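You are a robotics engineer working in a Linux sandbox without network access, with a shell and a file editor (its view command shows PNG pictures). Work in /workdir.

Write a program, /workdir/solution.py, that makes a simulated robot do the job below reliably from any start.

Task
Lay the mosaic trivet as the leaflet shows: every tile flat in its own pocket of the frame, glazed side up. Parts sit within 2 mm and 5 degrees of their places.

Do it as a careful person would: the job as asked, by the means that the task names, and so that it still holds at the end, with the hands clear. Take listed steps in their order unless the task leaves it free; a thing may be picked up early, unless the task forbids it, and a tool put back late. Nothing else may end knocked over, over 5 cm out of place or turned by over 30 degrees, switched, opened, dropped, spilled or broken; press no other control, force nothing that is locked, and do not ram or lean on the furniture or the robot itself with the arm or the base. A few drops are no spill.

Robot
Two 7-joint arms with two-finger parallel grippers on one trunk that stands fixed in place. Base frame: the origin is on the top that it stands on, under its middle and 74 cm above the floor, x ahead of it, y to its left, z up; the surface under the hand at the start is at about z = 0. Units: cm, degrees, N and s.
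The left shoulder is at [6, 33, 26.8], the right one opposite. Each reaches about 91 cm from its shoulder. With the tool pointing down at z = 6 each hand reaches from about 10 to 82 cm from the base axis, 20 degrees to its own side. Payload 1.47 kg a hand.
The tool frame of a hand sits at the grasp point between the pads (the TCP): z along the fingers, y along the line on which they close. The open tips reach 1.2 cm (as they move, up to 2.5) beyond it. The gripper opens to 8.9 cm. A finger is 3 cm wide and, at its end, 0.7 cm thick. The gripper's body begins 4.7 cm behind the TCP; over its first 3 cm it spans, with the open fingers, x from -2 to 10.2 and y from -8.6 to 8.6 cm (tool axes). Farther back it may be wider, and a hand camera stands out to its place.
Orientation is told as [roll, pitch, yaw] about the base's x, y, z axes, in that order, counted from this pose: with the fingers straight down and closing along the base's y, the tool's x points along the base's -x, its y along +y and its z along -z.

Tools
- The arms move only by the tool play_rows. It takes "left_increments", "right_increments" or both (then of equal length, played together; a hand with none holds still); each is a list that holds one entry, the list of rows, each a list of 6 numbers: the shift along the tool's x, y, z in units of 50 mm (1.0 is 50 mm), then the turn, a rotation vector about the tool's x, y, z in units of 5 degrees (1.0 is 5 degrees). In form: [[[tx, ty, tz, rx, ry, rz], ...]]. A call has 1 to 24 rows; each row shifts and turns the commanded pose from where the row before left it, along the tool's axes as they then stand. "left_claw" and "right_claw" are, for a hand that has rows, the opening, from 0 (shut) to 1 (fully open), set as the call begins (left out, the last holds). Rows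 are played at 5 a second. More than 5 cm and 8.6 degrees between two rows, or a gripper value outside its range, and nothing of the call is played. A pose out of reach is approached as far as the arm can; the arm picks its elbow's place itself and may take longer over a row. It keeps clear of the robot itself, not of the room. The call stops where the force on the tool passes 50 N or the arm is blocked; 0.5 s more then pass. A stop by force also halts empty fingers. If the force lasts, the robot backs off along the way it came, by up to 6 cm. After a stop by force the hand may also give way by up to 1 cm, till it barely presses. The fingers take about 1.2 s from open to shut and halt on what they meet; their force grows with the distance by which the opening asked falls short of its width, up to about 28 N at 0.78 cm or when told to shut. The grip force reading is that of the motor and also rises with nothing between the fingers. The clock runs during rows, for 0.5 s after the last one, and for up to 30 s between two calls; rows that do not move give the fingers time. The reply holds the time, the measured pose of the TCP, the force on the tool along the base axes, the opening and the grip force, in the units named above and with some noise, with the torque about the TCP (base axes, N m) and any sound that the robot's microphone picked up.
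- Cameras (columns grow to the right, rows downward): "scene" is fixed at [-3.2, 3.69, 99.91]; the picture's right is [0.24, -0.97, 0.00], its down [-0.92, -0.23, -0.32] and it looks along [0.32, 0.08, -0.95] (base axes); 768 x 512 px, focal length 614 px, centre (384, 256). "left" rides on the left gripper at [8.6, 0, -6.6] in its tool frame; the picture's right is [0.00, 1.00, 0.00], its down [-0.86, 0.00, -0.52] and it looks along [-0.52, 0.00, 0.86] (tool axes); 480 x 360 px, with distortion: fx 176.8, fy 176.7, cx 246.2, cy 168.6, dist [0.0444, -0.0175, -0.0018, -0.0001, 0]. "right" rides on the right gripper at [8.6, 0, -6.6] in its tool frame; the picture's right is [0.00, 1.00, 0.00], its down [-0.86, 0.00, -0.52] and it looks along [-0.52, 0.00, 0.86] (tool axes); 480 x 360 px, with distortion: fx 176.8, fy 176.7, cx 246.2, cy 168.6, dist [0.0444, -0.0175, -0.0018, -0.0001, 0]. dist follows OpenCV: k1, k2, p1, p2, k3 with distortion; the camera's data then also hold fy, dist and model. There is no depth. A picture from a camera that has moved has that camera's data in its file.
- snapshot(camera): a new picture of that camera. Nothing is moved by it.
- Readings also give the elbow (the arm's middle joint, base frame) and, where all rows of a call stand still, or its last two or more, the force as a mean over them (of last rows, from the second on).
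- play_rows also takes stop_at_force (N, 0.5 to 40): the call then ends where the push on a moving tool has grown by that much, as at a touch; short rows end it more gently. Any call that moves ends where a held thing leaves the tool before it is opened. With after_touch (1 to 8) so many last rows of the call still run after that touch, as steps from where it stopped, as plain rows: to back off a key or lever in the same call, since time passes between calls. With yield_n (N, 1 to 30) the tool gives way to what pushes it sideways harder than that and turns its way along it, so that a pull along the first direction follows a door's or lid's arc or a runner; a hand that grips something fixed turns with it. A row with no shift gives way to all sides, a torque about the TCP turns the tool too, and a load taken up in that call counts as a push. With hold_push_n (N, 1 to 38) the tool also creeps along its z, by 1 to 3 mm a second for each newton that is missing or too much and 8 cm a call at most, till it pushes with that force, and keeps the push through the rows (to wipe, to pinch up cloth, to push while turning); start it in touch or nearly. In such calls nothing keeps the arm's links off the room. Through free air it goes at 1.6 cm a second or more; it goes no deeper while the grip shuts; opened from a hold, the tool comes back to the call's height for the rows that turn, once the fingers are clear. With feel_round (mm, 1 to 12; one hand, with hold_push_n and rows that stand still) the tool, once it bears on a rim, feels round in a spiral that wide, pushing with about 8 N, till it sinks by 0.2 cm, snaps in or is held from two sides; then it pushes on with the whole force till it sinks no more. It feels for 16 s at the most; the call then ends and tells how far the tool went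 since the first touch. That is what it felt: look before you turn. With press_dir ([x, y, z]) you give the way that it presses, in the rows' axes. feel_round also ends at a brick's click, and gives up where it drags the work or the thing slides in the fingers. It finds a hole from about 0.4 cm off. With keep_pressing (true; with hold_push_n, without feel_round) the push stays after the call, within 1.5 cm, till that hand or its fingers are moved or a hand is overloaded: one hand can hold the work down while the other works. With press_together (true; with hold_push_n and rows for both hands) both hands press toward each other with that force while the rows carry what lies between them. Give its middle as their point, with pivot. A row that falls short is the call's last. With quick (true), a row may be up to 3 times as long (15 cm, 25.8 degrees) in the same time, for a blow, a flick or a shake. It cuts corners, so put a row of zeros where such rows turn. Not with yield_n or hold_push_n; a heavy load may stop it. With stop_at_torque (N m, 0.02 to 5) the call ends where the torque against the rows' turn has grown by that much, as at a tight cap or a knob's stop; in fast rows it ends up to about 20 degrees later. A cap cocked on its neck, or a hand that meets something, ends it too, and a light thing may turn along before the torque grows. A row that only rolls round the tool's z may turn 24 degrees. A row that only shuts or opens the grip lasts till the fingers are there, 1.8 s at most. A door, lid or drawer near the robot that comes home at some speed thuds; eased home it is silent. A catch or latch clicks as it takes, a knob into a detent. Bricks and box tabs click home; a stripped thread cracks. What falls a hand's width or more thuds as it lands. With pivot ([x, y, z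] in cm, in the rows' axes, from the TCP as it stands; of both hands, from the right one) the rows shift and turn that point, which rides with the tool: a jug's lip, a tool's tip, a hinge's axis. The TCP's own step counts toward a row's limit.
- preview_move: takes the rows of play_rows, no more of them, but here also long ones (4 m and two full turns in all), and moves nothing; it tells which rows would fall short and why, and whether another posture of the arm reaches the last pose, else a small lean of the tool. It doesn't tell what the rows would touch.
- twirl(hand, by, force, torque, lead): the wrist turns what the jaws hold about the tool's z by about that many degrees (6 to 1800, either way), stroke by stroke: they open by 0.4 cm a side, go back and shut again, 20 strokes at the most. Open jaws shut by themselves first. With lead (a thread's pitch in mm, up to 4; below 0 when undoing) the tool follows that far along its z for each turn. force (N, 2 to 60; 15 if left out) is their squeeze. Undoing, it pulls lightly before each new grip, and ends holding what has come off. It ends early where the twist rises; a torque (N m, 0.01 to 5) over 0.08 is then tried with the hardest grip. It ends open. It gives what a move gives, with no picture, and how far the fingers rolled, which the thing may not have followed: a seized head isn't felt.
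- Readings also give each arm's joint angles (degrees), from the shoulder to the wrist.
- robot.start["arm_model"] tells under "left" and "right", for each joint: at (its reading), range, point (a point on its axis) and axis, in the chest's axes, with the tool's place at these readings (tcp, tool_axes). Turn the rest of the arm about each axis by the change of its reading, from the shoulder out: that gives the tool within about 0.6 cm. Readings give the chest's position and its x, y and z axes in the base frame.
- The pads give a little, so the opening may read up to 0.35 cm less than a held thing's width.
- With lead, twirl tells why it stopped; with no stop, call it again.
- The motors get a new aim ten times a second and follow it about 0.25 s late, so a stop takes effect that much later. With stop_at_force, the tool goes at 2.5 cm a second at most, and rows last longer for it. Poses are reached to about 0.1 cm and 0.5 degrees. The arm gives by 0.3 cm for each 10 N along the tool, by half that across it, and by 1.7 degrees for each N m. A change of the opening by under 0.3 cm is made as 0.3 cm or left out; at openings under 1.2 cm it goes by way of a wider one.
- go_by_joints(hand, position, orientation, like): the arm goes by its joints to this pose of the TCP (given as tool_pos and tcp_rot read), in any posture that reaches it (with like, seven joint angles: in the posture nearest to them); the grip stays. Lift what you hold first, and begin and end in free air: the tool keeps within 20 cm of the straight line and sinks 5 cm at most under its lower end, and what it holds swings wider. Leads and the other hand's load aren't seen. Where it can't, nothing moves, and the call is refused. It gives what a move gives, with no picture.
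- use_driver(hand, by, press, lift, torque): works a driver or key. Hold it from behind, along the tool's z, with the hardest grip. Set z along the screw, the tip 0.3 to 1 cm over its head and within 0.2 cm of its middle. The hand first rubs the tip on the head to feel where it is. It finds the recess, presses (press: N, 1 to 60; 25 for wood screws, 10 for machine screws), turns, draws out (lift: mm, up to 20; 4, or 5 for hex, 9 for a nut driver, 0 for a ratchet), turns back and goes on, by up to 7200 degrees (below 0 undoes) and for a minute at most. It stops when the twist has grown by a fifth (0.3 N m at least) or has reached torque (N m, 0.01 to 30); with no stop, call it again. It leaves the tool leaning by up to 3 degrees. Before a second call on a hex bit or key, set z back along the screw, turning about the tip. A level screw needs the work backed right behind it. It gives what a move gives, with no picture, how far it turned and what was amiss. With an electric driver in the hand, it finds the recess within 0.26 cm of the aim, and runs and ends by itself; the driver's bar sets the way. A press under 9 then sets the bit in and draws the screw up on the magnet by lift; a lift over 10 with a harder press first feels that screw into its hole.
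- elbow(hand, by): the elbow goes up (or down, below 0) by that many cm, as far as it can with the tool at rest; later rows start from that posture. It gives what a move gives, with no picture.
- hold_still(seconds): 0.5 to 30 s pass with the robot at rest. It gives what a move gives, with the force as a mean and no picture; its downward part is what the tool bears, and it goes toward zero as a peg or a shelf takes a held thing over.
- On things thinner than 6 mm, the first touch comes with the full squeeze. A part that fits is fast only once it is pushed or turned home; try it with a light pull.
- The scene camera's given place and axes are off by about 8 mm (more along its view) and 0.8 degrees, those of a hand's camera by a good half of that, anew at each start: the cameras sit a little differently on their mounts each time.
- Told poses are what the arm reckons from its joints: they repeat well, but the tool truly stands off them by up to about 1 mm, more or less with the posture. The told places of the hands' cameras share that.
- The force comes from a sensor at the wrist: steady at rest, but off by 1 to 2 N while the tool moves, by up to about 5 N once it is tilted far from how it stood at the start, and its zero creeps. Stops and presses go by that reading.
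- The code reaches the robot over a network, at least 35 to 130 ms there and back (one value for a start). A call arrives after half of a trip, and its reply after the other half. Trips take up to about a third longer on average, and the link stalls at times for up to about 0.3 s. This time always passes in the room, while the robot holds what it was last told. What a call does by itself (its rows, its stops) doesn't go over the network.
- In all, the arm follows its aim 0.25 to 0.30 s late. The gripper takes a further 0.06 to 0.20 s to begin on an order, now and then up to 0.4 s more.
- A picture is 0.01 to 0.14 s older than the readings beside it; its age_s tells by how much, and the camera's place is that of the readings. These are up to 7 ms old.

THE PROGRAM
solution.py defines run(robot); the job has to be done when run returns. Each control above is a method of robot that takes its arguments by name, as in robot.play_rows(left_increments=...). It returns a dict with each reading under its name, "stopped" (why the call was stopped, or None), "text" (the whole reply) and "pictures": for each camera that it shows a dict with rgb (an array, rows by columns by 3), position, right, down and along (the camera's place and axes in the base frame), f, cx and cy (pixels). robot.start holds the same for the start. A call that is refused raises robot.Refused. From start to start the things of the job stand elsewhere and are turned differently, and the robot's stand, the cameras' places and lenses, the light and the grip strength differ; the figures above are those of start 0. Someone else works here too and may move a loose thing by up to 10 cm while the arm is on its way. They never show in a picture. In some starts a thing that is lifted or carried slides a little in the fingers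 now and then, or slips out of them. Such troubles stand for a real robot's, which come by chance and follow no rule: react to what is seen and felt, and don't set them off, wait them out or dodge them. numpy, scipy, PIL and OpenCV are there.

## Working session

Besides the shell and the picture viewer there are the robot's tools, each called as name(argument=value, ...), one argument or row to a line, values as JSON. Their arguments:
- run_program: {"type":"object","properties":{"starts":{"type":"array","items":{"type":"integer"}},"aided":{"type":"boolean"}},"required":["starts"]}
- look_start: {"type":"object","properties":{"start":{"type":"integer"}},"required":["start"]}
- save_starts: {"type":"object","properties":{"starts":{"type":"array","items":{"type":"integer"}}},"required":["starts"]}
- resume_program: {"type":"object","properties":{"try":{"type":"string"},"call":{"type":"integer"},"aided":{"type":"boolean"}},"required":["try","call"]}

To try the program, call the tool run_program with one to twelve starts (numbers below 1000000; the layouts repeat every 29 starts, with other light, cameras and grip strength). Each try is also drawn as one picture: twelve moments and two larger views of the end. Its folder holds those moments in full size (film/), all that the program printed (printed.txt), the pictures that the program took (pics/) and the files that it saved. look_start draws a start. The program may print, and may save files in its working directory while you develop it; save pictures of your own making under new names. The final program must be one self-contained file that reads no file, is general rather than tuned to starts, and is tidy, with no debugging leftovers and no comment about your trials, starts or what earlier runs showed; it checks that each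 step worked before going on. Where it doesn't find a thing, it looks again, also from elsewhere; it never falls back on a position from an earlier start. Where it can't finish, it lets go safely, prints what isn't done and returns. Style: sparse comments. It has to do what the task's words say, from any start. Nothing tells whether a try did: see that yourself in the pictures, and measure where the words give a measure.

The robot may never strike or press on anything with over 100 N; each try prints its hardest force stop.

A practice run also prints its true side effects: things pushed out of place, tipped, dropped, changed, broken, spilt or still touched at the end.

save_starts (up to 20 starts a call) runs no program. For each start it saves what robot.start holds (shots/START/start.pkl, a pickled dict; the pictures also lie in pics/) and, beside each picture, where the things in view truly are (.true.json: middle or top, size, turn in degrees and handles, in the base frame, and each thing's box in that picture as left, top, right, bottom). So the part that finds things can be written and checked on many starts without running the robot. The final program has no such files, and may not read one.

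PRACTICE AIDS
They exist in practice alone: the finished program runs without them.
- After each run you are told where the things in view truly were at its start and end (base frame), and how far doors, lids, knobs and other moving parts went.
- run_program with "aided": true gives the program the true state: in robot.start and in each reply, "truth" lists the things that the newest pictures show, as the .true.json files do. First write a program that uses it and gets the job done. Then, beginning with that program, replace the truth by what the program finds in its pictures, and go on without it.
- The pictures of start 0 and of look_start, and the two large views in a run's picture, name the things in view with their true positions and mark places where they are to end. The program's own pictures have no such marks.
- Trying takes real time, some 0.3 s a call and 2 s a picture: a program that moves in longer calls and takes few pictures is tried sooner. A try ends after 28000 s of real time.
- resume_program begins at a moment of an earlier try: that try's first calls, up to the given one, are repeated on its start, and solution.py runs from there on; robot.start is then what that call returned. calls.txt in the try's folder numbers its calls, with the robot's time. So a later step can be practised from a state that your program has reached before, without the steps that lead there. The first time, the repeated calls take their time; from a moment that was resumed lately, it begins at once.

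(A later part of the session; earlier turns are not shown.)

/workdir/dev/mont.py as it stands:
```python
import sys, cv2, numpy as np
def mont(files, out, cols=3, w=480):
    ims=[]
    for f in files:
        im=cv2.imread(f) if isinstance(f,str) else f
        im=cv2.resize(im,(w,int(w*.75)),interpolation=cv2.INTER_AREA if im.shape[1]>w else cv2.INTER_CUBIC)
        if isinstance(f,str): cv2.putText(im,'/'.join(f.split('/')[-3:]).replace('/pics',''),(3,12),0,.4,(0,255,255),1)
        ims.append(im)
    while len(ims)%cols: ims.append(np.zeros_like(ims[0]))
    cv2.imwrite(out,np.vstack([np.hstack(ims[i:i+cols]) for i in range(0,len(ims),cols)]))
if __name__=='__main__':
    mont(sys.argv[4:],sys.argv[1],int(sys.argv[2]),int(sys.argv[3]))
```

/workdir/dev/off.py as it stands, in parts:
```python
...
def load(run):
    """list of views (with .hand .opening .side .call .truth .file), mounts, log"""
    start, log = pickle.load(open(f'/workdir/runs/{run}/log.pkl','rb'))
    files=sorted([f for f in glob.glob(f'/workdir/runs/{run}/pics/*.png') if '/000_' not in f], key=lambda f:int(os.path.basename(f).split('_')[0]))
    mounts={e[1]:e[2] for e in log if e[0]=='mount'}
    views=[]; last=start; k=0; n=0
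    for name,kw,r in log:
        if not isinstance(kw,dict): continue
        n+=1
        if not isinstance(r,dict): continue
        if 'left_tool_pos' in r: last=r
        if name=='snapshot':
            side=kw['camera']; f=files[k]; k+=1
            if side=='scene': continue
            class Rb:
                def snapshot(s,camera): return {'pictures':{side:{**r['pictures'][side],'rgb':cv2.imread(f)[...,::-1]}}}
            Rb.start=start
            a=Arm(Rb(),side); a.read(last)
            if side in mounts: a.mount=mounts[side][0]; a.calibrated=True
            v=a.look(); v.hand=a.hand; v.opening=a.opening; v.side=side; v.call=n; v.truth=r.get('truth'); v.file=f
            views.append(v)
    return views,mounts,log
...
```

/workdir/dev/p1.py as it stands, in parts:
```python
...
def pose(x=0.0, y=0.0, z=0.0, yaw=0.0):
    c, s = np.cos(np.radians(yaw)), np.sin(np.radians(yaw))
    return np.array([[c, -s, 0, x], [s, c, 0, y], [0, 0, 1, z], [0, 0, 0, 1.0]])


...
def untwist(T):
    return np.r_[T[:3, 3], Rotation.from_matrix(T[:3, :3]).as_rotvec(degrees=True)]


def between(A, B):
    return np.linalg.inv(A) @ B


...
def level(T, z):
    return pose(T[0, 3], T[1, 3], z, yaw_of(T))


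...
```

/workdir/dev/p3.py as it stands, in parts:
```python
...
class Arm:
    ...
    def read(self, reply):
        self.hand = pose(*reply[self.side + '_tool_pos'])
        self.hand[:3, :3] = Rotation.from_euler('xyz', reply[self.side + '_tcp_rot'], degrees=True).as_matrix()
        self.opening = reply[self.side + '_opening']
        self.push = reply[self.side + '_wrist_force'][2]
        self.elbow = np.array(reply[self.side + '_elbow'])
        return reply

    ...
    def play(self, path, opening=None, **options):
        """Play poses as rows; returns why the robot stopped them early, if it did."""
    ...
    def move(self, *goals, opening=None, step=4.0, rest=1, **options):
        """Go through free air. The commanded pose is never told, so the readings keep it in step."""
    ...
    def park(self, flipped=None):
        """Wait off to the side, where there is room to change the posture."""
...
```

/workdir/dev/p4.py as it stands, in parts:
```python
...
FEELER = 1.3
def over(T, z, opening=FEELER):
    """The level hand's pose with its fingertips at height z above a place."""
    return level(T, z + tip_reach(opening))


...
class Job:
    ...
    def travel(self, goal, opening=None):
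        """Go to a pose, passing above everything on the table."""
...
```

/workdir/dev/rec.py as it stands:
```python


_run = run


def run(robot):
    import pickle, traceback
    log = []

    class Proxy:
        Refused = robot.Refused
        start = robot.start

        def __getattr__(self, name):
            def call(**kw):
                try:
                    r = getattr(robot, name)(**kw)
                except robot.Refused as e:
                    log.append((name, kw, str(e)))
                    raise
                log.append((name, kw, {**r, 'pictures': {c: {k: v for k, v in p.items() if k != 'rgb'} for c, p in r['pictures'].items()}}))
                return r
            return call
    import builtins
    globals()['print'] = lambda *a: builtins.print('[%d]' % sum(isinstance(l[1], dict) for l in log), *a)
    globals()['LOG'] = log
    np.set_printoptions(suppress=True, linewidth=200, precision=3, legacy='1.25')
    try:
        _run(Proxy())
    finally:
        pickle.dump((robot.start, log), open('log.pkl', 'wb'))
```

```bash
cd /workdir && grep -v elbow runs/012_start0/printed.txt | cut -c1-110 | head -175
```

```text
[25] calib 9 [True, True, True, True, True, True, True, True, True]
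[29] mount [0.018 0.306 0.223 0.555 0.05  0.044] [34.482 14.959  2.1    0.     0.    -0.309] rim 2.06
[33] survey [((2, 1), 'white', 216, 11.3), ((2, 1), 'white', 216, 8.6), ((1, 1), 'white', 218, 7.2), ((1, 1), 
[53] calib 8 [True, True, True, True, True, True, True, True]
[57] mount [ 0.058 -0.142 -0.126  0.441 -0.112 -0.298] [34.329 15.134  2.1    0.     0.     0.478] rim 2.07999
[60] survey [((1, 1), 'white', 203, 8.8), ((2, 2), 'white', 199, 4.8), ((1, 1), 'grey', 127, 4.0), ((2, 1), 'b
[60] PLAN right False (1, 1) grey [35.507 -2.094] [-1.3 -1.3] 180 0 0.55 8.3
[62]   look [ 35.709  -2.254 173.69 ] 1.0 58 12.0
[72]   top 1.52 held [0.003 0.05  0.545] 2.37
[73]   hold grip 2.37 ['12 0.28±1.07', '11 0.52±0.64', '11 1.62±0.06']
[76]   hold stand 2.37 ['12 -0.35±0.09', '11 0.03±0.13', '11 1.50±0.13']
[76]   frame [34.503 15.272  2.182  0.045  0.158  0.528]
[78]   hold hover 2.37 ['12 -0.66±0.21', '11 -0.15±0.20', '11 0.95±0.10']
[78]   again [-0.09  -0.009  0.029  0.008  0.017 -0.081]
[84]   peck 0 0 True [-0.003 -0.11   0.275  0.     0.     0.072] -0.3
[88]   seated 0.18
[89] PLAN right False (1, 1) grey [ 41.958 -11.968] [ 3.9 -1.3] 180 0 0.55 8.3
[91]   look [ 42.    -12.152 144.789] 1.0 135 12.7
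[98]   top 1.5 held [-0.003  0.031  0.575] 2.37
[99]   hold grip 2.37 ['12 0.74±1.92', '10 0.23±1.56', '12 1.76±0.10']
[102]   hold stand 2.37 ['12 -0.68±0.04', '11 -0.63±0.15', '11 1.13±0.09']
[102]   frame [34.48  15.259  2.183  0.051  0.184  0.499]
[104]   hold hover 2.37 ['12 -0.49±0.10', '11 -0.26±0.14', '11 0.89±0.05']
[104]   again [ 0.052 -0.033  0.036  0.006  0.014 -0.021]
[108]   peck 0 0 True [ 0.015 -0.023  0.505 -0.199 -0.401  0.3  ] -0.2
[112]   peck 0.08 0 True [ 0.105 -0.054  0.475 -0.1    0.2    0.101] 0.1
[115]   peck -0.08 0 True [-0.114 -0.002  0.545  0.    -0.3    0.101] 0.6
[119]   peck 0 0.08 True [-0.014  0.097  0.545 -0.1    0.2    0.101] 0.4
[122]   peck 0 -0.08 True [ 0.035 -0.113  0.315  0.    -0.3    0.101] 0.0
[126]   seated 0.16
[127] PLAN right False (1, 1) white [ 34.938 -16.052] [1.3 3.9] 180 0 0.55 8.3
[129]   look [ 34.916 -16.303 101.716] 1.0 188 18.7
[137]   top 1.51 held [0.025 0.002 0.515] 2.37
[138]   hold grip 2.37 ['12 -0.01±0.91', '11 1.13±0.55', '12 1.56±0.23']
[141]   hold stand 2.37 ['12 -0.71±0.17', '11 -0.38±0.23', '11 0.74±1.45']
[141]   frame [34.502 15.253  2.192  0.052  0.184  0.532]
[143]   hold hover 2.37 ['12 -0.55±0.05', '12 -0.16±0.36', '12 0.75±0.22']
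[143]   again [ 0.031 -0.055 -0.036  0.147 -0.007 -0.012]
[144]   peck 0 0 True [-0.021 -0.044  0.405 -0.1   -0.     0.068] 0.4
[149]   peck 0.08 0 True [ 0.04  -0.005  0.515 -0.1   -0.     0.068] -0.1
[154]   peck -0.08 0 True [-0.05   0.006  0.545 -0.1   -0.     0.068] -0.1
[158]   peck 0 0.08 True [ 0.03   0.055  0.585 -0.1   -0.     0.068] 0.1
[161]   peck 0 -0.08 True [-0.011 -0.084  0.175 -0.1   -0.     0.068] 0.2
[165]   seated 0.16
[166] PLAN left True (1, 1) black [34.791 33.334] [-3.9  6.5] 270 0 0.4999999999999999 8.3
[170]   look [34.987 33.318 94.067] 0.77 15 5.6
[181]   top 1.44 held [-0.016 -0.054  0.475] 2.37
[182]   hold grip 2.37 ['12 -0.04±0.03', '11 0.24±0.08', '12 2.09±0.02']
[185]   hold stand 2.37 ['12 -0.31±0.04', '12 0.18±0.12', '12 2.20±0.05']
[185]   frame [34.5   14.994  2.041  0.034  0.087 -0.316]
[187]   hold hover 2.37 ['6 -0.18±0.18', '12 -0.05±0.22', '12 1.94±0.04']
[187]   again [-0.372 -0.027  0.033 -0.121 -0.188  1.445]
[188]   peck 0 0 True [-0.002  0.035  0.135  0.3   -0.001 -0.284] 0.2
[192]   seated 0.09
[193] PLAN left True (1, 1) grey [40.491 39.731] [-1.3 -6.5] 180 0 0.4999999999999999 8.3
[195]   look [ 40.601  39.721 169.594] 1.0 79 11.5
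[201]   top 1.44 held [-0.001 -0.012  0.525] 2.37
[202]   hold grip 2.37 ['12 0.51±0.09', '10 1.36±0.88', '12 2.15±0.02']
[205]   hold stand 2.37 ['12 0.52±0.13', '11 0.87±0.15', '12 2.03±0.15']
[205]   frame [34.477 14.981  2.039  0.002  0.094 -0.303]
[207]   hold hover 2.37 ['12 0.40±0.17', '11 0.52±0.49', '12 1.69±0.07']
[207]   again [ 0.033 -0.018  0.018  0.105  0.107  0.009]
[212]   peck 0 0 True [-0.004 -0.048  0.385 -0.     0.3    0.003] 0.3
[215]   peck 0.08 0 True [ 0.056 -0.018  0.215  0.1   -0.2    0.103] 0.5
[219]   seated 0.09
[220] PLAN left True (1, 1) white [35.325 45.556] [-6.5  1.3] 270 0 0.4999999999999999 8.3
[222]   look [ 35.466  45.557 105.778] 1.0 164 13.0
[229]   top 1.43 held [-0.032  0.015  0.535] 2.37
[230]   hold grip 2.37 ['12 -0.33±0.13', '11 0.63±0.30', '11 1.55±0.07']
[233]   hold stand 2.37 ['12 -0.17±0.19', '11 0.10±0.09', '12 1.45±1.23']
[233]   frame [34.47  14.985  2.039  0.003  0.095 -0.294]
[235]   hold hover 2.37 ['12 -0.25±0.05', '12 -0.32±0.31', '12 1.19±0.03']
[235]   again [ 0.    -0.06  -0.004  0.011  0.003 -0.005]
[236]   peck 0 0 True [ 0.011 -0.018  0.215  0.     0.1   -0.006] 0.4
[240]   seated 0.08
[241] PLAN left True (1, 1) black [34.302 50.395] [-1.3 -3.9] 180 90 0.55 8.3
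[244]   look [ 34.379  50.533 168.384] 0.79 16 4.1
[250]   top 1.44 held [-0.027  0.     0.635] 2.37
[251]   hold grip 2.37 ['12 -0.06±0.08', '11 0.11±0.15', '12 1.72±0.05']
[254]   hold stand 2.37 ['12 0.24±0.17', '9 0.61±0.08', '12 2.37±0.13']
[254]   frame [34.485 14.979  2.04  -0.012 -0.012 -0.286]
[256]   hold hover 2.37 ['11 -0.35±0.18', '10 0.01±0.08', '12 1.97±0.04']
[256]   again [ 0.005 -0.022  0.004  0.005  0.055 -0.117]
[258]   peck 0 0 True [ 0.007 -0.004  0.725  0.1    0.     0.186] 0.7
[261]   peck 0.08 0 True [ 0.087 -0.014  0.655 -0.3   -0.099 -0.315] 0.6
[268]   peck -0.08 0 True [-0.162 -0.045  0.665 -0.3    0.001 -0.314] 0.6
[271]   peck 0 0.08 True [-0.013  0.086  0.725  0.301 -0.4    0.187] 0.5
[277]   peck 0 -0.08 True [-0.042 -0.094  0.665  0.101  0.3   -0.315] 0.4
[280]   peck 0.08 0.08 True [ 0.087  0.056  0.675 -0.3   -0.3    0.185] 0.5
[283]   peck -0.08 -0.08 True [-0.142 -0.055  0.675  0.2    0.1    0.185] 0.8
[290]   peck 0.08 -0.08 True [ 0.048 -0.084  0.675  0.2    0.1    0.185] 0.5
[293]   peck -0.08 0.08 True [-0.053  0.046  0.675 -0.3    0.001 -0.314] 0.6
[296]   peck 0.16 0 True [ 0.157 -0.013  0.665  0.1    0.1    0.186] 0.4
[300]   peck -0.16 0 True [-0.133 -0.005  0.635  0.1    0.1    0.186] 0.5
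[305]   seated 0.5
[306] PLAN right False (1, 1) grey [ 42.428 -19.569] [ 6.5 -6.5] 180 0 0.25 8.3
[311]   look [ 42.449 -19.871 130.029] 1.0 136 10.9
[317]   top 1.43 held [0.    0.045 0.225] 2.37
[318]   hold grip 2.37 ['12 -0.90±0.33', '12 1.23±0.86', '12 1.25±0.04']
[321]   hold stand 2.37 ['12 -1.69±0.07', '12 -1.13±0.08', '12 0.15±0.05']
[321]   frame [34.415 15.123  2.111  0.029  0.296  0.466]
[323]   hold hover 2.37 ['12 -1.85±0.05', '11 -1.30±0.27', '11 -0.08±0.06']
[323]   again [ 0.049 -0.02   0.077  0.109 -0.08   0.327]
[325]   peck 0 0 True [-0.027 -0.036  0.285  0.    -0.3    0.034] 0.2
[329]   seated 0.06
[330] PLAN right False (2, 1) grey [27.798 -2.027] [-6.5  5.2] 180 180 0.25 7.0
[332]   look [ 27.961  -2.235 173.126] 1.0 68 5.3
[338]   top 1.47 held [0.002 0.064 0.264] 2.37
[339]   hold grip 2.37 ['12 -0.24±1.02', '12 0.94±0.20', '12 1.76±0.05']
[342]   hold stand 2.37 ['12 0.51±0.13', '12 1.37±2.15', '12 2.52±0.09']
[342]   frame [34.326 15.086  2.051  0.13   0.049  0.446]
[344]   hold hover 2.37 ['12 0.09±0.11', '12 0.98±0.10', '12 2.31±0.07']
[344]   again [-0.034  0.048 -0.048 -0.13   0.047 -0.001]
[346]   peck 0 0 True [-0.002  0.104  0.314  0.1    0.1    0.154] 0.5
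[350]   seated 0.03
[351] PLAN right False (2, 1) black [30.88  -9.626] [1.3 0. ] 90 270 0.25 8.3
[353]   look [  30.883   -9.681 -150.113] 0.96 33 5.1
[360]   top 1.42 held [-0.033 -0.011  0.255] 4.96
[361]   hold grip 4.96 ['12 0.23±0.90', '11 -0.28±0.59', '12 1.62±0.07']
[364]   hold stand 4.96 ['12 -1.62±0.08', '12 -1.09±0.16', '12 0.54±0.09']
[364]   frame [34.413 15.149  2.093 -0.001  0.245  0.507]
[366]   hold hover 4.96 ['7 2.94±1.05', '12 -1.17±0.18', '12 0.35±0.09']
[366]   again [ 0.05  -0.037 -0.018  0.038  0.094 -0.005]
[372]   peck 0 0 True [-0.065  0.039  0.405 -0.4   -0.001  0.293] -0.2
[379]   peck 0.08 0 True [ 0.064 -0.002  0.365 -0.4   -0.001  0.193] 0.0
[386]   peck -0.08 0 True [-0.046 -0.021  0.335  0.1    0.1   -0.307] -0.4
[389]   peck 0 0.08 True [ 0.015  0.109  0.445  0.1   -0.2    0.194] 0.3
[393]   peck 0 -0.08 True [-0.056 -0.031  0.345  0.1   -0.2    0.194] -0.3
[400]   peck 0.08 0.08 True [ 0.115  0.108  0.455  0.     0.2   -0.207] 0.0
[403]   peck -0.08 -0.08 True [-0.106 -0.08   0.365 -0.399 -0.301  0.192] 0.1
[406]   peck 0.08 -0.08 True [ 0.074 -0.042  0.325  0.201  0.3   -0.207] 0.0
[410]   seated 0.06
[411] PLAN left True (2, 1) white [25.972 40.208] [-5.2 -1.3] 180 0 0.25 7.0
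[416]   look [ 25.998  40.186 152.016] 1.0 143 16.4
[422]   top 1.43 held [-0.048 -0.028  0.245] 2.37
[423]   hold grip 2.37 ['12 -0.11±0.04', '12 1.01±0.14', '12 1.61±0.01']
[426]   hold stand 2.37 ['12 0.28±0.05', '12 1.44±0.10', '12 1.68±0.02']
[426]   frame [34.504 14.969  2.04   0.019  0.081 -0.321]
[428]   hold hover 2.37 ['12 0.13±0.03', '12 0.17±0.12', '12 1.45±0.02']
[428]   again [ 0.025 -0.013 -0.003  0.014 -0.01  -0.013]
[431]   peck 0 0 True [0.005 0.032 0.335 0.2   0.    0.121] 1.0
[435]   peck 0.08 0 True [0.085 0.063 0.325 0.2   0.    0.121] 0.7
[439]   seated 0.09
[440] PLAN left True (2, 1) white [42.513 33.189] [0.  6.5] 180 0 0.25 7.0
[443]   look [42.713 33.251 95.944] 1.0 220 17.5
[449]   top 1.43 held [-0.035  0.061  0.245] 2.37
[450]   hold grip 2.37 ['12 -0.01±0.05', '12 1.18±0.44', '12 1.64±0.03']
[453]   hold stand 2.37 ['12 0.73±0.03', '12 0.96±0.51', '12 1.70±0.07']
[453]   frame [34.496 14.979  2.039 -0.001  0.089 -0.311]
[455]   hold hover 2.37 ['12 0.44±0.03', '12 0.91±0.17', '12 1.69±0.09']
[455]   again [-0.01  -0.039 -0.014  0.001  0.076 -0.024]
[456]   peck 0 0 True [-0.007  0.051  0.335  0.1    0.1    0.011] 0.8
[460]   peck 0.08 0 True [ 0.084  0.012  0.305 -0.4   -0.     0.011] 0.5
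[464]   seated 0.09
[465] PLAN left True (2, 1) white [30.354 51.743] [5.2 1.3] 0 0 0.25 7.0
[467]   look [30.325 51.705 88.684] 1.0 178 14.4
[474]   top 1.44 held [0.028 0.002 0.295] 2.37
[475]   hold grip 2.37 ['12 0.07±0.13', '12 1.64±0.06', '12 1.76±0.03']
[478]   hold stand 2.37 ['12 0.04±0.02', '12 1.22±0.09', '12 1.52±0.03']
[478]   frame [34.504 14.978  2.042  0.     0.096 -0.328]
[480]   hold hover 2.37 ['12 0.09±0.01', '12 1.17±0.14', '12 1.64±0.70']
[480]   again [-0.012  0.04  -0.015  0.032  0.043  0.014]
[486]   peck 0 0 True [-0.043  0.002  0.375 -0.299 -0.401  0.227] 0.7
[489]   peck 0.08 0 True [ 0.056  0.032  0.415  0.     0.2   -0.272] 0.4
[492]   peck -0.08 0 True [-0.004  0.012  0.365 -0.     0.2    0.228] 0.9
[499]   peck 0 0.08 True [ 0.036  0.112  0.355 -0.4    0.101 -0.272] 1.0
[506]   peck 0 -0.08 True [ 0.007 -0.088  0.495  0.001  0.2   -0.372] 0.8
[509]   peck 0.08 0.08 True [ 0.046  0.072  0.395  0.101 -0.3    0.228] 0.7
[513]   peck -0.08 -0.08 True [-0.133 -0.009  0.455 -0.     0.2    0.128] 0.2
[516]   peck 0.08 -0.08 True [ 0.077 -0.068  0.485 -0.401 -0.399 -0.374] 0.8
[519]   peck -0.08 0.08 True [-0.074  0.092  0.385 -0.     0.2    0.128] 0.8
[522]   peck 0.16 0 True [ 0.136  0.013  0.525 -0.     0.2    0.228] 0.0
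[527]   peck -0.16 0 True [-0.134  0.031  0.405  0.1   -0.3   -0.172] 0.3
[532]   seated 0.1
[533] PLAN right False (2, 1) black [46.6   -8.664] [ 6.5 -2.6] 0 0 0.25 7.0
```

```bash
cd /workdir && cat > /tmp/t.py <<'E'
exec(open('/workdir/dev/off.py').read())
V,M,log=load('012_start0')
log=[l for l in log if isinstance(l[1],dict)]
ims=[]
for v in V:
    if v.call in (318,321,323,339,342,344,361,364,366,182,185,187):
        print(v.call,untwist(between(v.hand,v.told)),v.picture.get('age_s'))
        v.camera=v.told@M[v.side][0]
        im=cv2.imread(v.file)[165:255,186:306]
        im=cv2.resize((255*(im/255)**.6).astype(np.uint8),None,fx=4,fy=4,interpolation=cv2.INTER_CUBIC)
        for y in range(0,360,40): im[y,::6]=(0,255,255)
        cv2.putText(im,str(v.call),(3,14),0,.5,(0,255,255)); ims.append(im)
mont(ims,'/workdir/v/m.png',3,420)
for k in (187,191,539,540,541,542,543):
    n,kw,r=log[k]; print(k,n,{a:b for a,b in kw.items() if 'incr' not in a},r['stopped'],[r.get(s+x) for s in (['left'] if k<300 else ['right']) for x in ('_tool_pos','_wrist_force','_opening')])
E
python /tmp/t.py
```

```text
182 [ -8.663  -0.07    6.6   109.743 109.76   30.574] 0.021
185 [ -8.666  -0.049   6.57  109.791 109.663  30.695] 0.042
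187 [ -8.645  -0.06    6.585 109.781 109.716  30.645] 0.037
318 [ -8.725  -0.002   6.635 109.781 109.795  30.561] 0.049
321 [ -8.69    0.034   6.68  109.864 109.682  30.63 ] 0.05
323 [ -8.683   0.044   6.68  109.752 109.703  30.68 ] 0.025
339 [ -8.692   0.05    6.66  109.803 109.723  30.646] 0.047
342 [ -8.724  -0.045   6.635 109.648 109.768  30.48 ] 0.048
344 [ -8.703  -0.042   6.655 109.78  109.697  30.494] 0.03
361 [ -8.717  -0.025   6.615 109.766 109.793  30.567] 0.021
364 [ -8.673   0.062   6.651 109.834 109.695  30.655] 0.044
366 [ -8.662   0.029   6.645 109.728 109.757  30.677] 0.028
187 play_rows {'stop_at_force': 2.0} stopped in row 21 (left hand): the force on the tool changed by as much as was asked; the commanded pose now lies on the row's line, as far along as the tool got [[30.65, 21.55, 4.6], [-0.1, 0.1, 0.2], 2.37]
191 play_rows {'stop_at_force': 2.0} stopped in row 11 (left hand): the force on the tool changed by as much as was asked; the commanded pose now lies on the row's line, as far along as the tool got [[30.68, 21.47, 5.03], [0.2, 0.2, 0.3], 1.25]
539 play_rows {'stop_at_force': 2.0} stopped in row 7 (right hand): the force on the tool changed by as much as was asked; the commanded pose now lies on the row's line, as far along as the tool got [[46.63, -8.7, 4.03], [-0.7, -0.3, 0.3], 1.27]
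540 play_rows {} None [[46.61, -8.77, 4.24], [-0.3, -0.5, -0.3], 1.27]
541 play_rows {'right_claw': 0.348314606741573} None [[46.6, -8.75, 4.24], [-0.5, -0.5, -0.3], 3.08]
542 play_rows {'stop_at_force': 3} None [[46.58, -8.69, 3.78], [-0.9, -0.4, -0.3], 3.08]
543 play_rows {'right_claw': 0.0} None [[46.64, -8.65, 3.93], [-0.4, -1.1, 2.4], 0.0]
```

View /workdir/v/m.png

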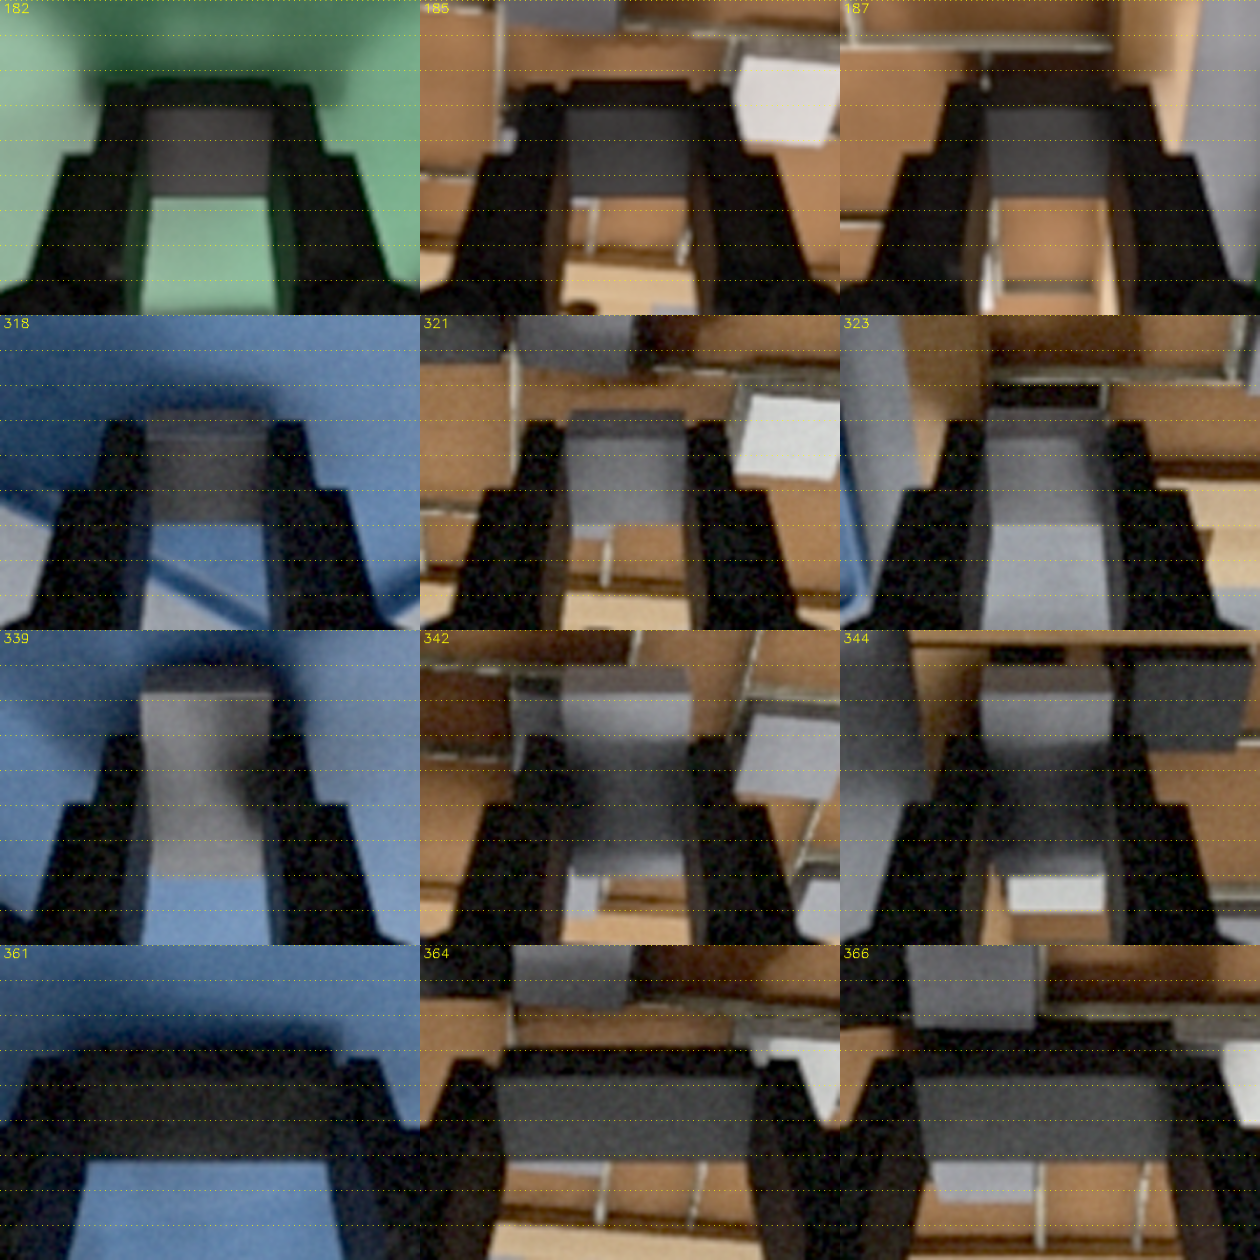

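```bash
cd /workdir && cat > dev/exp.py <<'E'
def run(robot):
    job = Job(robot)
    arm = job.arm
    job.arms[1].park(False); arm.park(True)
    P = pose(19, 14, 0, -80)
    job.travel(over(P, 0.6), FEELER)
    for op in (1.3, 1.3, 1.3, 1.3, 0, 0, 2.0, 2.0, 2.4, 2.4, 2.4, 3.1, 3.1, 4, 4, 5, 5, 5, 5.7, 5.7):
        arm.move(level(P, 2.9 + np.random.rand() * .1), opening=op, rest=4)
        f0 = arm.push
        for extra in (0.1, 0.2):
            path = [pose(z=-0.06 * (k + 1)) @ arm.aim for k in range(19)]
            path += [pose(z=-extra) @ path[-1]] * 4
            aim = arm.aim
            s = arm.play(path, stop_at_force=1.5, after_touch=4)
            arm.aim = pose(z=arm.hand[2, 3] - aim[2, 3]) @ aim
            z1, f1 = arm.hand[2, 3], arm.push - f0
            arm.play([arm.aim] * 3)
            z2, f2 = arm.hand[2, 3], arm.push - f0
            arm.play([pose(z=-.12) @ arm.aim] * 4)
            z3, f3 = arm.hand[2, 3], arm.push - f0
            print(arm.opening, extra, np.array([z1, f1, z2, f2, z3, f3]), np.array([z1 + f1 / 25, z2 + f2 / 25, z3 + f3 / 25]), untwist(between(P, arm.hand))[[0, 1, 3, 4, 5]].round(2))
            arm.move(level(P, z3 + .6), rest=0)
    print(s)


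E
cat dev/p1.py dev/p2.py dev/p3.py dev/p4.py dev/exp.py dev/rec.py > solution.py
```

```text
(no output)
```

run_program(
  starts=[0],
  aided=true,
)

```text
start 0: the program crashed; ended at 308 s after 160 calls; force stops 0; side effects: none; picture: runs/013_start0/film.png
truly, at the start (base frame, cm): trivet frame middle [36.0, 15.0, 1.1], turned -90.0 degrees; large black tile middle [42.7, 48.7, 0.9], turned -4.0 degrees; large white tile middle [43.4, -2.4, 0.9], turned -86.0 degrees; large grey tile middle [27.3, 33.3, 0.9], turned -88.0 degrees; large black tile middle [27.8, -17.7, 0.9], turned 6.0 degrees; oblong white tile middle [42.7, 33.3, 0.9], turned -84.0 degrees; oblong black tile middle [46.5, -9.0, 0.9], turned -91.0 degrees; oblong white tile middle [26.0, 40.2, 0.9], turned 152.0 degrees; oblong black tile middle [31.0, -9.7, 0.9], turned 29.0 degrees; oblong white tile middle [30.4, 51.7, 0.9], turned 89.0 degrees; oblong grey tile middle [28.0, -2.3, 0.9], turned -7.0 degrees; small grey tile middle [40.6, 39.7, 0.9], turned 170.0 degrees; small grey tile middle [42.0, -12.2, 0.9], turned -126.0 degrees; small white tile middle [35.5, 45.5, 0.9], turned 106.0 degrees; small grey tile middle [35.7, -2.4, 0.9], turned -97.0 degrees; small black tile middle [35.0, 33.3, 0.9], turned -86.0 degrees
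truly, at the end (base frame, cm): trivet frame middle [36.0, 15.0, 1.1], turned -90.0 degrees; large black tile middle [42.7, 48.7, 0.9], turned -4.0 degrees; large white tile middle [43.4, -2.4, 0.9], turned -86.0 degrees; large grey tile middle [27.3, 33.3, 0.9], turned -88.0 degrees; large black tile middle [27.8, -17.7, 0.9], turned 6.0 degrees; oblong white tile middle [42.7, 33.3, 0.9], turned -84.0 degrees; oblong black tile middle [46.5, -9.0, 0.9], turned -91.0 degrees; oblong white tile middle [26.0, 40.2, 0.9], turned 152.0 degrees; oblong black tile middle [31.0, -9.7, 0.9], turned 29.0 degrees; oblong white tile middle [30.4, 51.7, 0.9], turned 89.0 degrees; oblong grey tile middle [28.0, -2.3, 0.9], turned -7.0 degrees; small grey tile middle [40.6, 39.7, 0.9], turned 170.0 degrees; small grey tile middle [42.0, -12.2, 0.9], turned -126.0 degrees; small white tile middle [35.5, 45.5, 0.9], turned 106.0 degrees; small grey tile middle [35.7, -2.4, 0.9], turned -97.0 degrees; small black tile middle [35.0, 33.3, 0.9], turned -86.0 degrees
4.8  2.53 4.8  2.53 9.4 ] [2.722 2.722 2.906] [ 0.01 -0.03  0.1   0.1   0.1 ]
[87] 2.39 0.2 [ 2.54  8.8   2.54  8.7   2.53 13.5 ] [2.892 2.888 3.07 ] [ 0.02 -0.    0.    0.1  -0.3 ]
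[92] 2.39 0.1 [2.54 4.9  2.54 4.8  2.54 9.1 ] [2.736 2.732 2.904] [ 0.03  0.1  -0.    0.1   0.1 ]
[96] 2.39 0.2 [ 2.56  9.1   2.56  8.9   2.55 13.7 ] [2.924 2.916 3.098] [-0.01  0.04 -0.    0.1   0.1 ]
[101] 2.39 0.1 [2.54 4.9  2.54 4.7  2.54 9.  ] [2.736 2.728 2.9  ] [ 0.01  0.03 -0.    0.1   0.1 ]
[105] 2.39 0.2 [ 2.53  8.9   2.53  9.    2.52 13.7 ] [2.886 2.89  3.068] [-0.01  0.04 -0.    0.1   0.1 ]
[110] 3.08 0.1 [2.51 4.7  2.51 4.7  2.5  9.  ] [2.698 2.698 2.86 ] [ 0.01  0.04 -0.    0.1   0.1 ]
[114] 3.12 0.2 [ 2.52  8.4   2.52  8.4   2.52 13.  ] [2.856 2.856 3.04 ] [-0.02 -0.03  0.    0.1  -0.3 ]
[119] 3.08 0.1 [2.5  4.4  2.5  4.5  2.49 8.7 ] [2.676 2.68  2.838] [0.03 0.02 0.   0.   0.1 ]
[123] 3.12 0.2 [ 2.48  8.3   2.48  8.2   2.48 12.7 ] [2.812 2.808 2.988] [ 0.    0.08  0.    0.1  -0.2 ]
[128] 4.0 0.1 [2.44 4.5  2.44 4.3  2.44 8.7 ] [2.62  2.612 2.788] [0.01 0.07 0.   0.   0.3 ]
[132] 4.05 0.2 [ 2.41  8.5   2.41  8.7   2.4  13.1 ] [2.75  2.758 2.924] [ 0.01  0.03 -0.1   0.1  -0.2 ]
[137] 4.0 0.1 [2.42 4.1  2.42 4.4  2.42 8.5 ] [2.584 2.596 2.76 ] [-0.03  0.05  0.    0.    0.  ]
[141] 4.05 0.2 [ 2.41  8.1   2.41  8.1   2.4  12.7 ] [2.734 2.734 2.908] [-0.01  0.03 -0.1   0.1   0.  ]
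[146] 5.04 0.1 [2.29 4.6  2.29 4.5  2.28 8.7 ] [2.474 2.47  2.628] [-0.    0.05  0.    0.    0.3 ]
[150] 5.08 0.2 [ 2.29  8.2   2.29  8.1   2.27 12.5 ] [2.618 2.614 2.77 ] [ 0.03  0.08 -0.    0.1   0.4 ]
[155] 5.04 0.1 [2.31 4.   2.31 4.   2.3  8.2 ] [2.47  2.47  2.628] [ 0.01 -0.01 -0.1   0.1   0.  ]
[159] 5.12 0.2 [ 2.28  8.2   2.28  8.2   2.27 13.3 ] [2.608 2.608 2.802] [ 0.04 -0.04  0.3   0.1  -0.1 ]
Traceback (most recent call last):
  File "solution.py", line 925, in run
    _run(Proxy())
    ~~~~^^^^^^^^^
  File "solution.py", line 893, in run
    arm.move(level(P, z3 + .6), rest=0)
    ~~~~~~~~^^^^^^^^^^^^^^^^^^^^^^^^^^^
  File "solution.py", line 481, in move
    raise Setback(f'the {self.side} arm was stopped: {stopped}')
<run_path>.Setback: the left arm was stopped: stopped in row 1 (left hand): the held thing left the tool; the commanded pose is now the measured one
```

```bash
cd /workdir && head -20 runs/013_start0/printed.txt | cut -c1-50; python - <<'E'
import pickle
s,log=pickle.load(open('/workdir/runs/013_start0/log.pkl','rb'))
for n,kw,r in log[-6:]: print(n,{a:b for a,b in kw.items() if 'incr' not in a},r['stopped'],[r.get('left'+x) for x in ('_tool_pos','_wrist_force','_opening','_finger_force','_moment')])
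print(log[-1][2]['text'])
E
```

```text
[11] 1.32 0.1 [2.54 4.3  2.54 4.2  2.54 8.7 ] [2.7
[15] 1.32 0.2 [ 2.53  8.2   2.53  8.3   2.53 12.8 
[20] 1.32 0.1 [2.55 4.2  2.55 4.2  2.55 8.6 ] [2.7
[24] 1.32 0.2 [ 2.54  8.6   2.54  8.6   2.54 13.1 
[29] 1.32 0.1 [2.54 4.   2.54 3.9  2.54 7.3 ] [2.7
[33] 1.32 0.2 [ 2.52  8.    2.52  7.7   2.52 12.3 
[38] 1.32 0.1 [2.53 4.2  2.53 4.1  2.53 8.5 ] [2.6
[42] 1.32 0.2 [ 2.51  8.3   2.51  8.2   2.51 12.7 
[47] 0.0 0.1 [2.45 4.8  2.45 4.8  2.44 9.  ] [2.64
[51] 0.0 0.2 [ 2.44  8.6   2.44  8.6   2.44 13.  ]
[56] 0.0 0.1 [2.46 4.6  2.46 4.5  2.45 8.8 ] [2.64
[60] 0.0 0.2 [ 2.43  8.5   2.43  8.7   2.43 13.  ]
[65] 2.0 0.1 [2.54 4.6  2.54 4.6  2.54 8.7 ] [2.72
[69] 2.0 0.2 [ 2.53  8.4   2.53  8.4   2.53 12.9 ]
[74] 2.0 0.1 [2.53 3.6  2.53 3.6  2.52 8.  ] [2.67
[78] 2.0 0.2 [ 2.54  8.8   2.54  8.8   2.54 13.5 ]
[83] 2.39 0.1 [2.53 4.8  2.53 4.8  2.53 9.4 ] [2.7
[87] 2.39 0.2 [ 2.54  8.8   2.54  8.7   2.53 13.5 
[92] 2.39 0.1 [2.54 4.9  2.54 4.8  2.54 9.1 ] [2.7
[96] 2.39 0.2 [ 2.56  9.1   2.56  8.9   2.55 13.7 
play_rows {} None [[18.99, 13.99, 2.3], [-0.4, 1.4, 8.2], 5.04, 1.0, [-0.01, 0.05, 0.01]]
play_rows {} None [[18.98, 13.94, 2.82], [0.1, 0.2, -0.1], 5.0, 0.2, [-0.03, 0.02, 0.01]]
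play_rows {'stop_at_force': 1.5, 'after_touch': 4} None [[18.99, 13.95, 2.28], [-1.0, 1.7, 8.2], 5.04, 1.8, [-0.07, 0.17, -0.02]]
play_rows {} None [[18.99, 13.95, 2.28], [-1.0, 1.6, 8.2], 5.04, 1.4, [-0.06, 0.17, 0.0]]
play_rows {} None [[18.97, 13.95, 2.27], [-1.7, 2.6, 13.3], 5.12, 2.4, [-0.07, 0.13, -0.02]]
play_rows {} stopped in row 1 (left hand): the held thing left the tool; the commanded pose is now the measured one [[18.96, 14.04, 2.66], [0.0, -0.2, -0.1], 5.0, 0.0, [0.02, 0.01, 0.01]]
clock: 307.7
left_tool_pos: [18.96, 14.04, 2.66]
left_tcp_rot: [-0.2, 0.0, -79.6]
left_wrist_force: [0.0, -0.2, -0.1]
left_moment: [0.02, 0.01, 0.01]
left_opening: 5.0
left_finger_force: 0.0
left_joint angles: [-0.9, 14.8, 66.0, 149.6, 150.3, -27.6, 11.6]
left_elbow: [15.59, 28.39, 54.59]
right_tool_pos: [30.43, -62.09, 30.03]
right_tcp_rot: [-0.2, 0.0, -100.2]
right_wrist_force: [-0.2, -0.4, 0.1]
right_moment: [0.05, -0.03, 0.0]
right_opening: 8.88
right_finger_force: 0.1
right_joint angles: [-47.2, -19.1, -2.3, 124.3, -0.9, 75.0, -128.9]
right_elbow: [2.7, -29.69, 56.21]
left joints allow a turn about the tool's z of: [230.0, -190.0]
chest position: [-0.01, -0.0, 26.8]
chest axes: [[1.0, 0.0, 0.0], [0.0, 1.0, 0.0], [0.0, 0.0, 1.0]]
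stopped in row 1 (left hand): the held thing left the tool; the commanded pose is now the measured one
```

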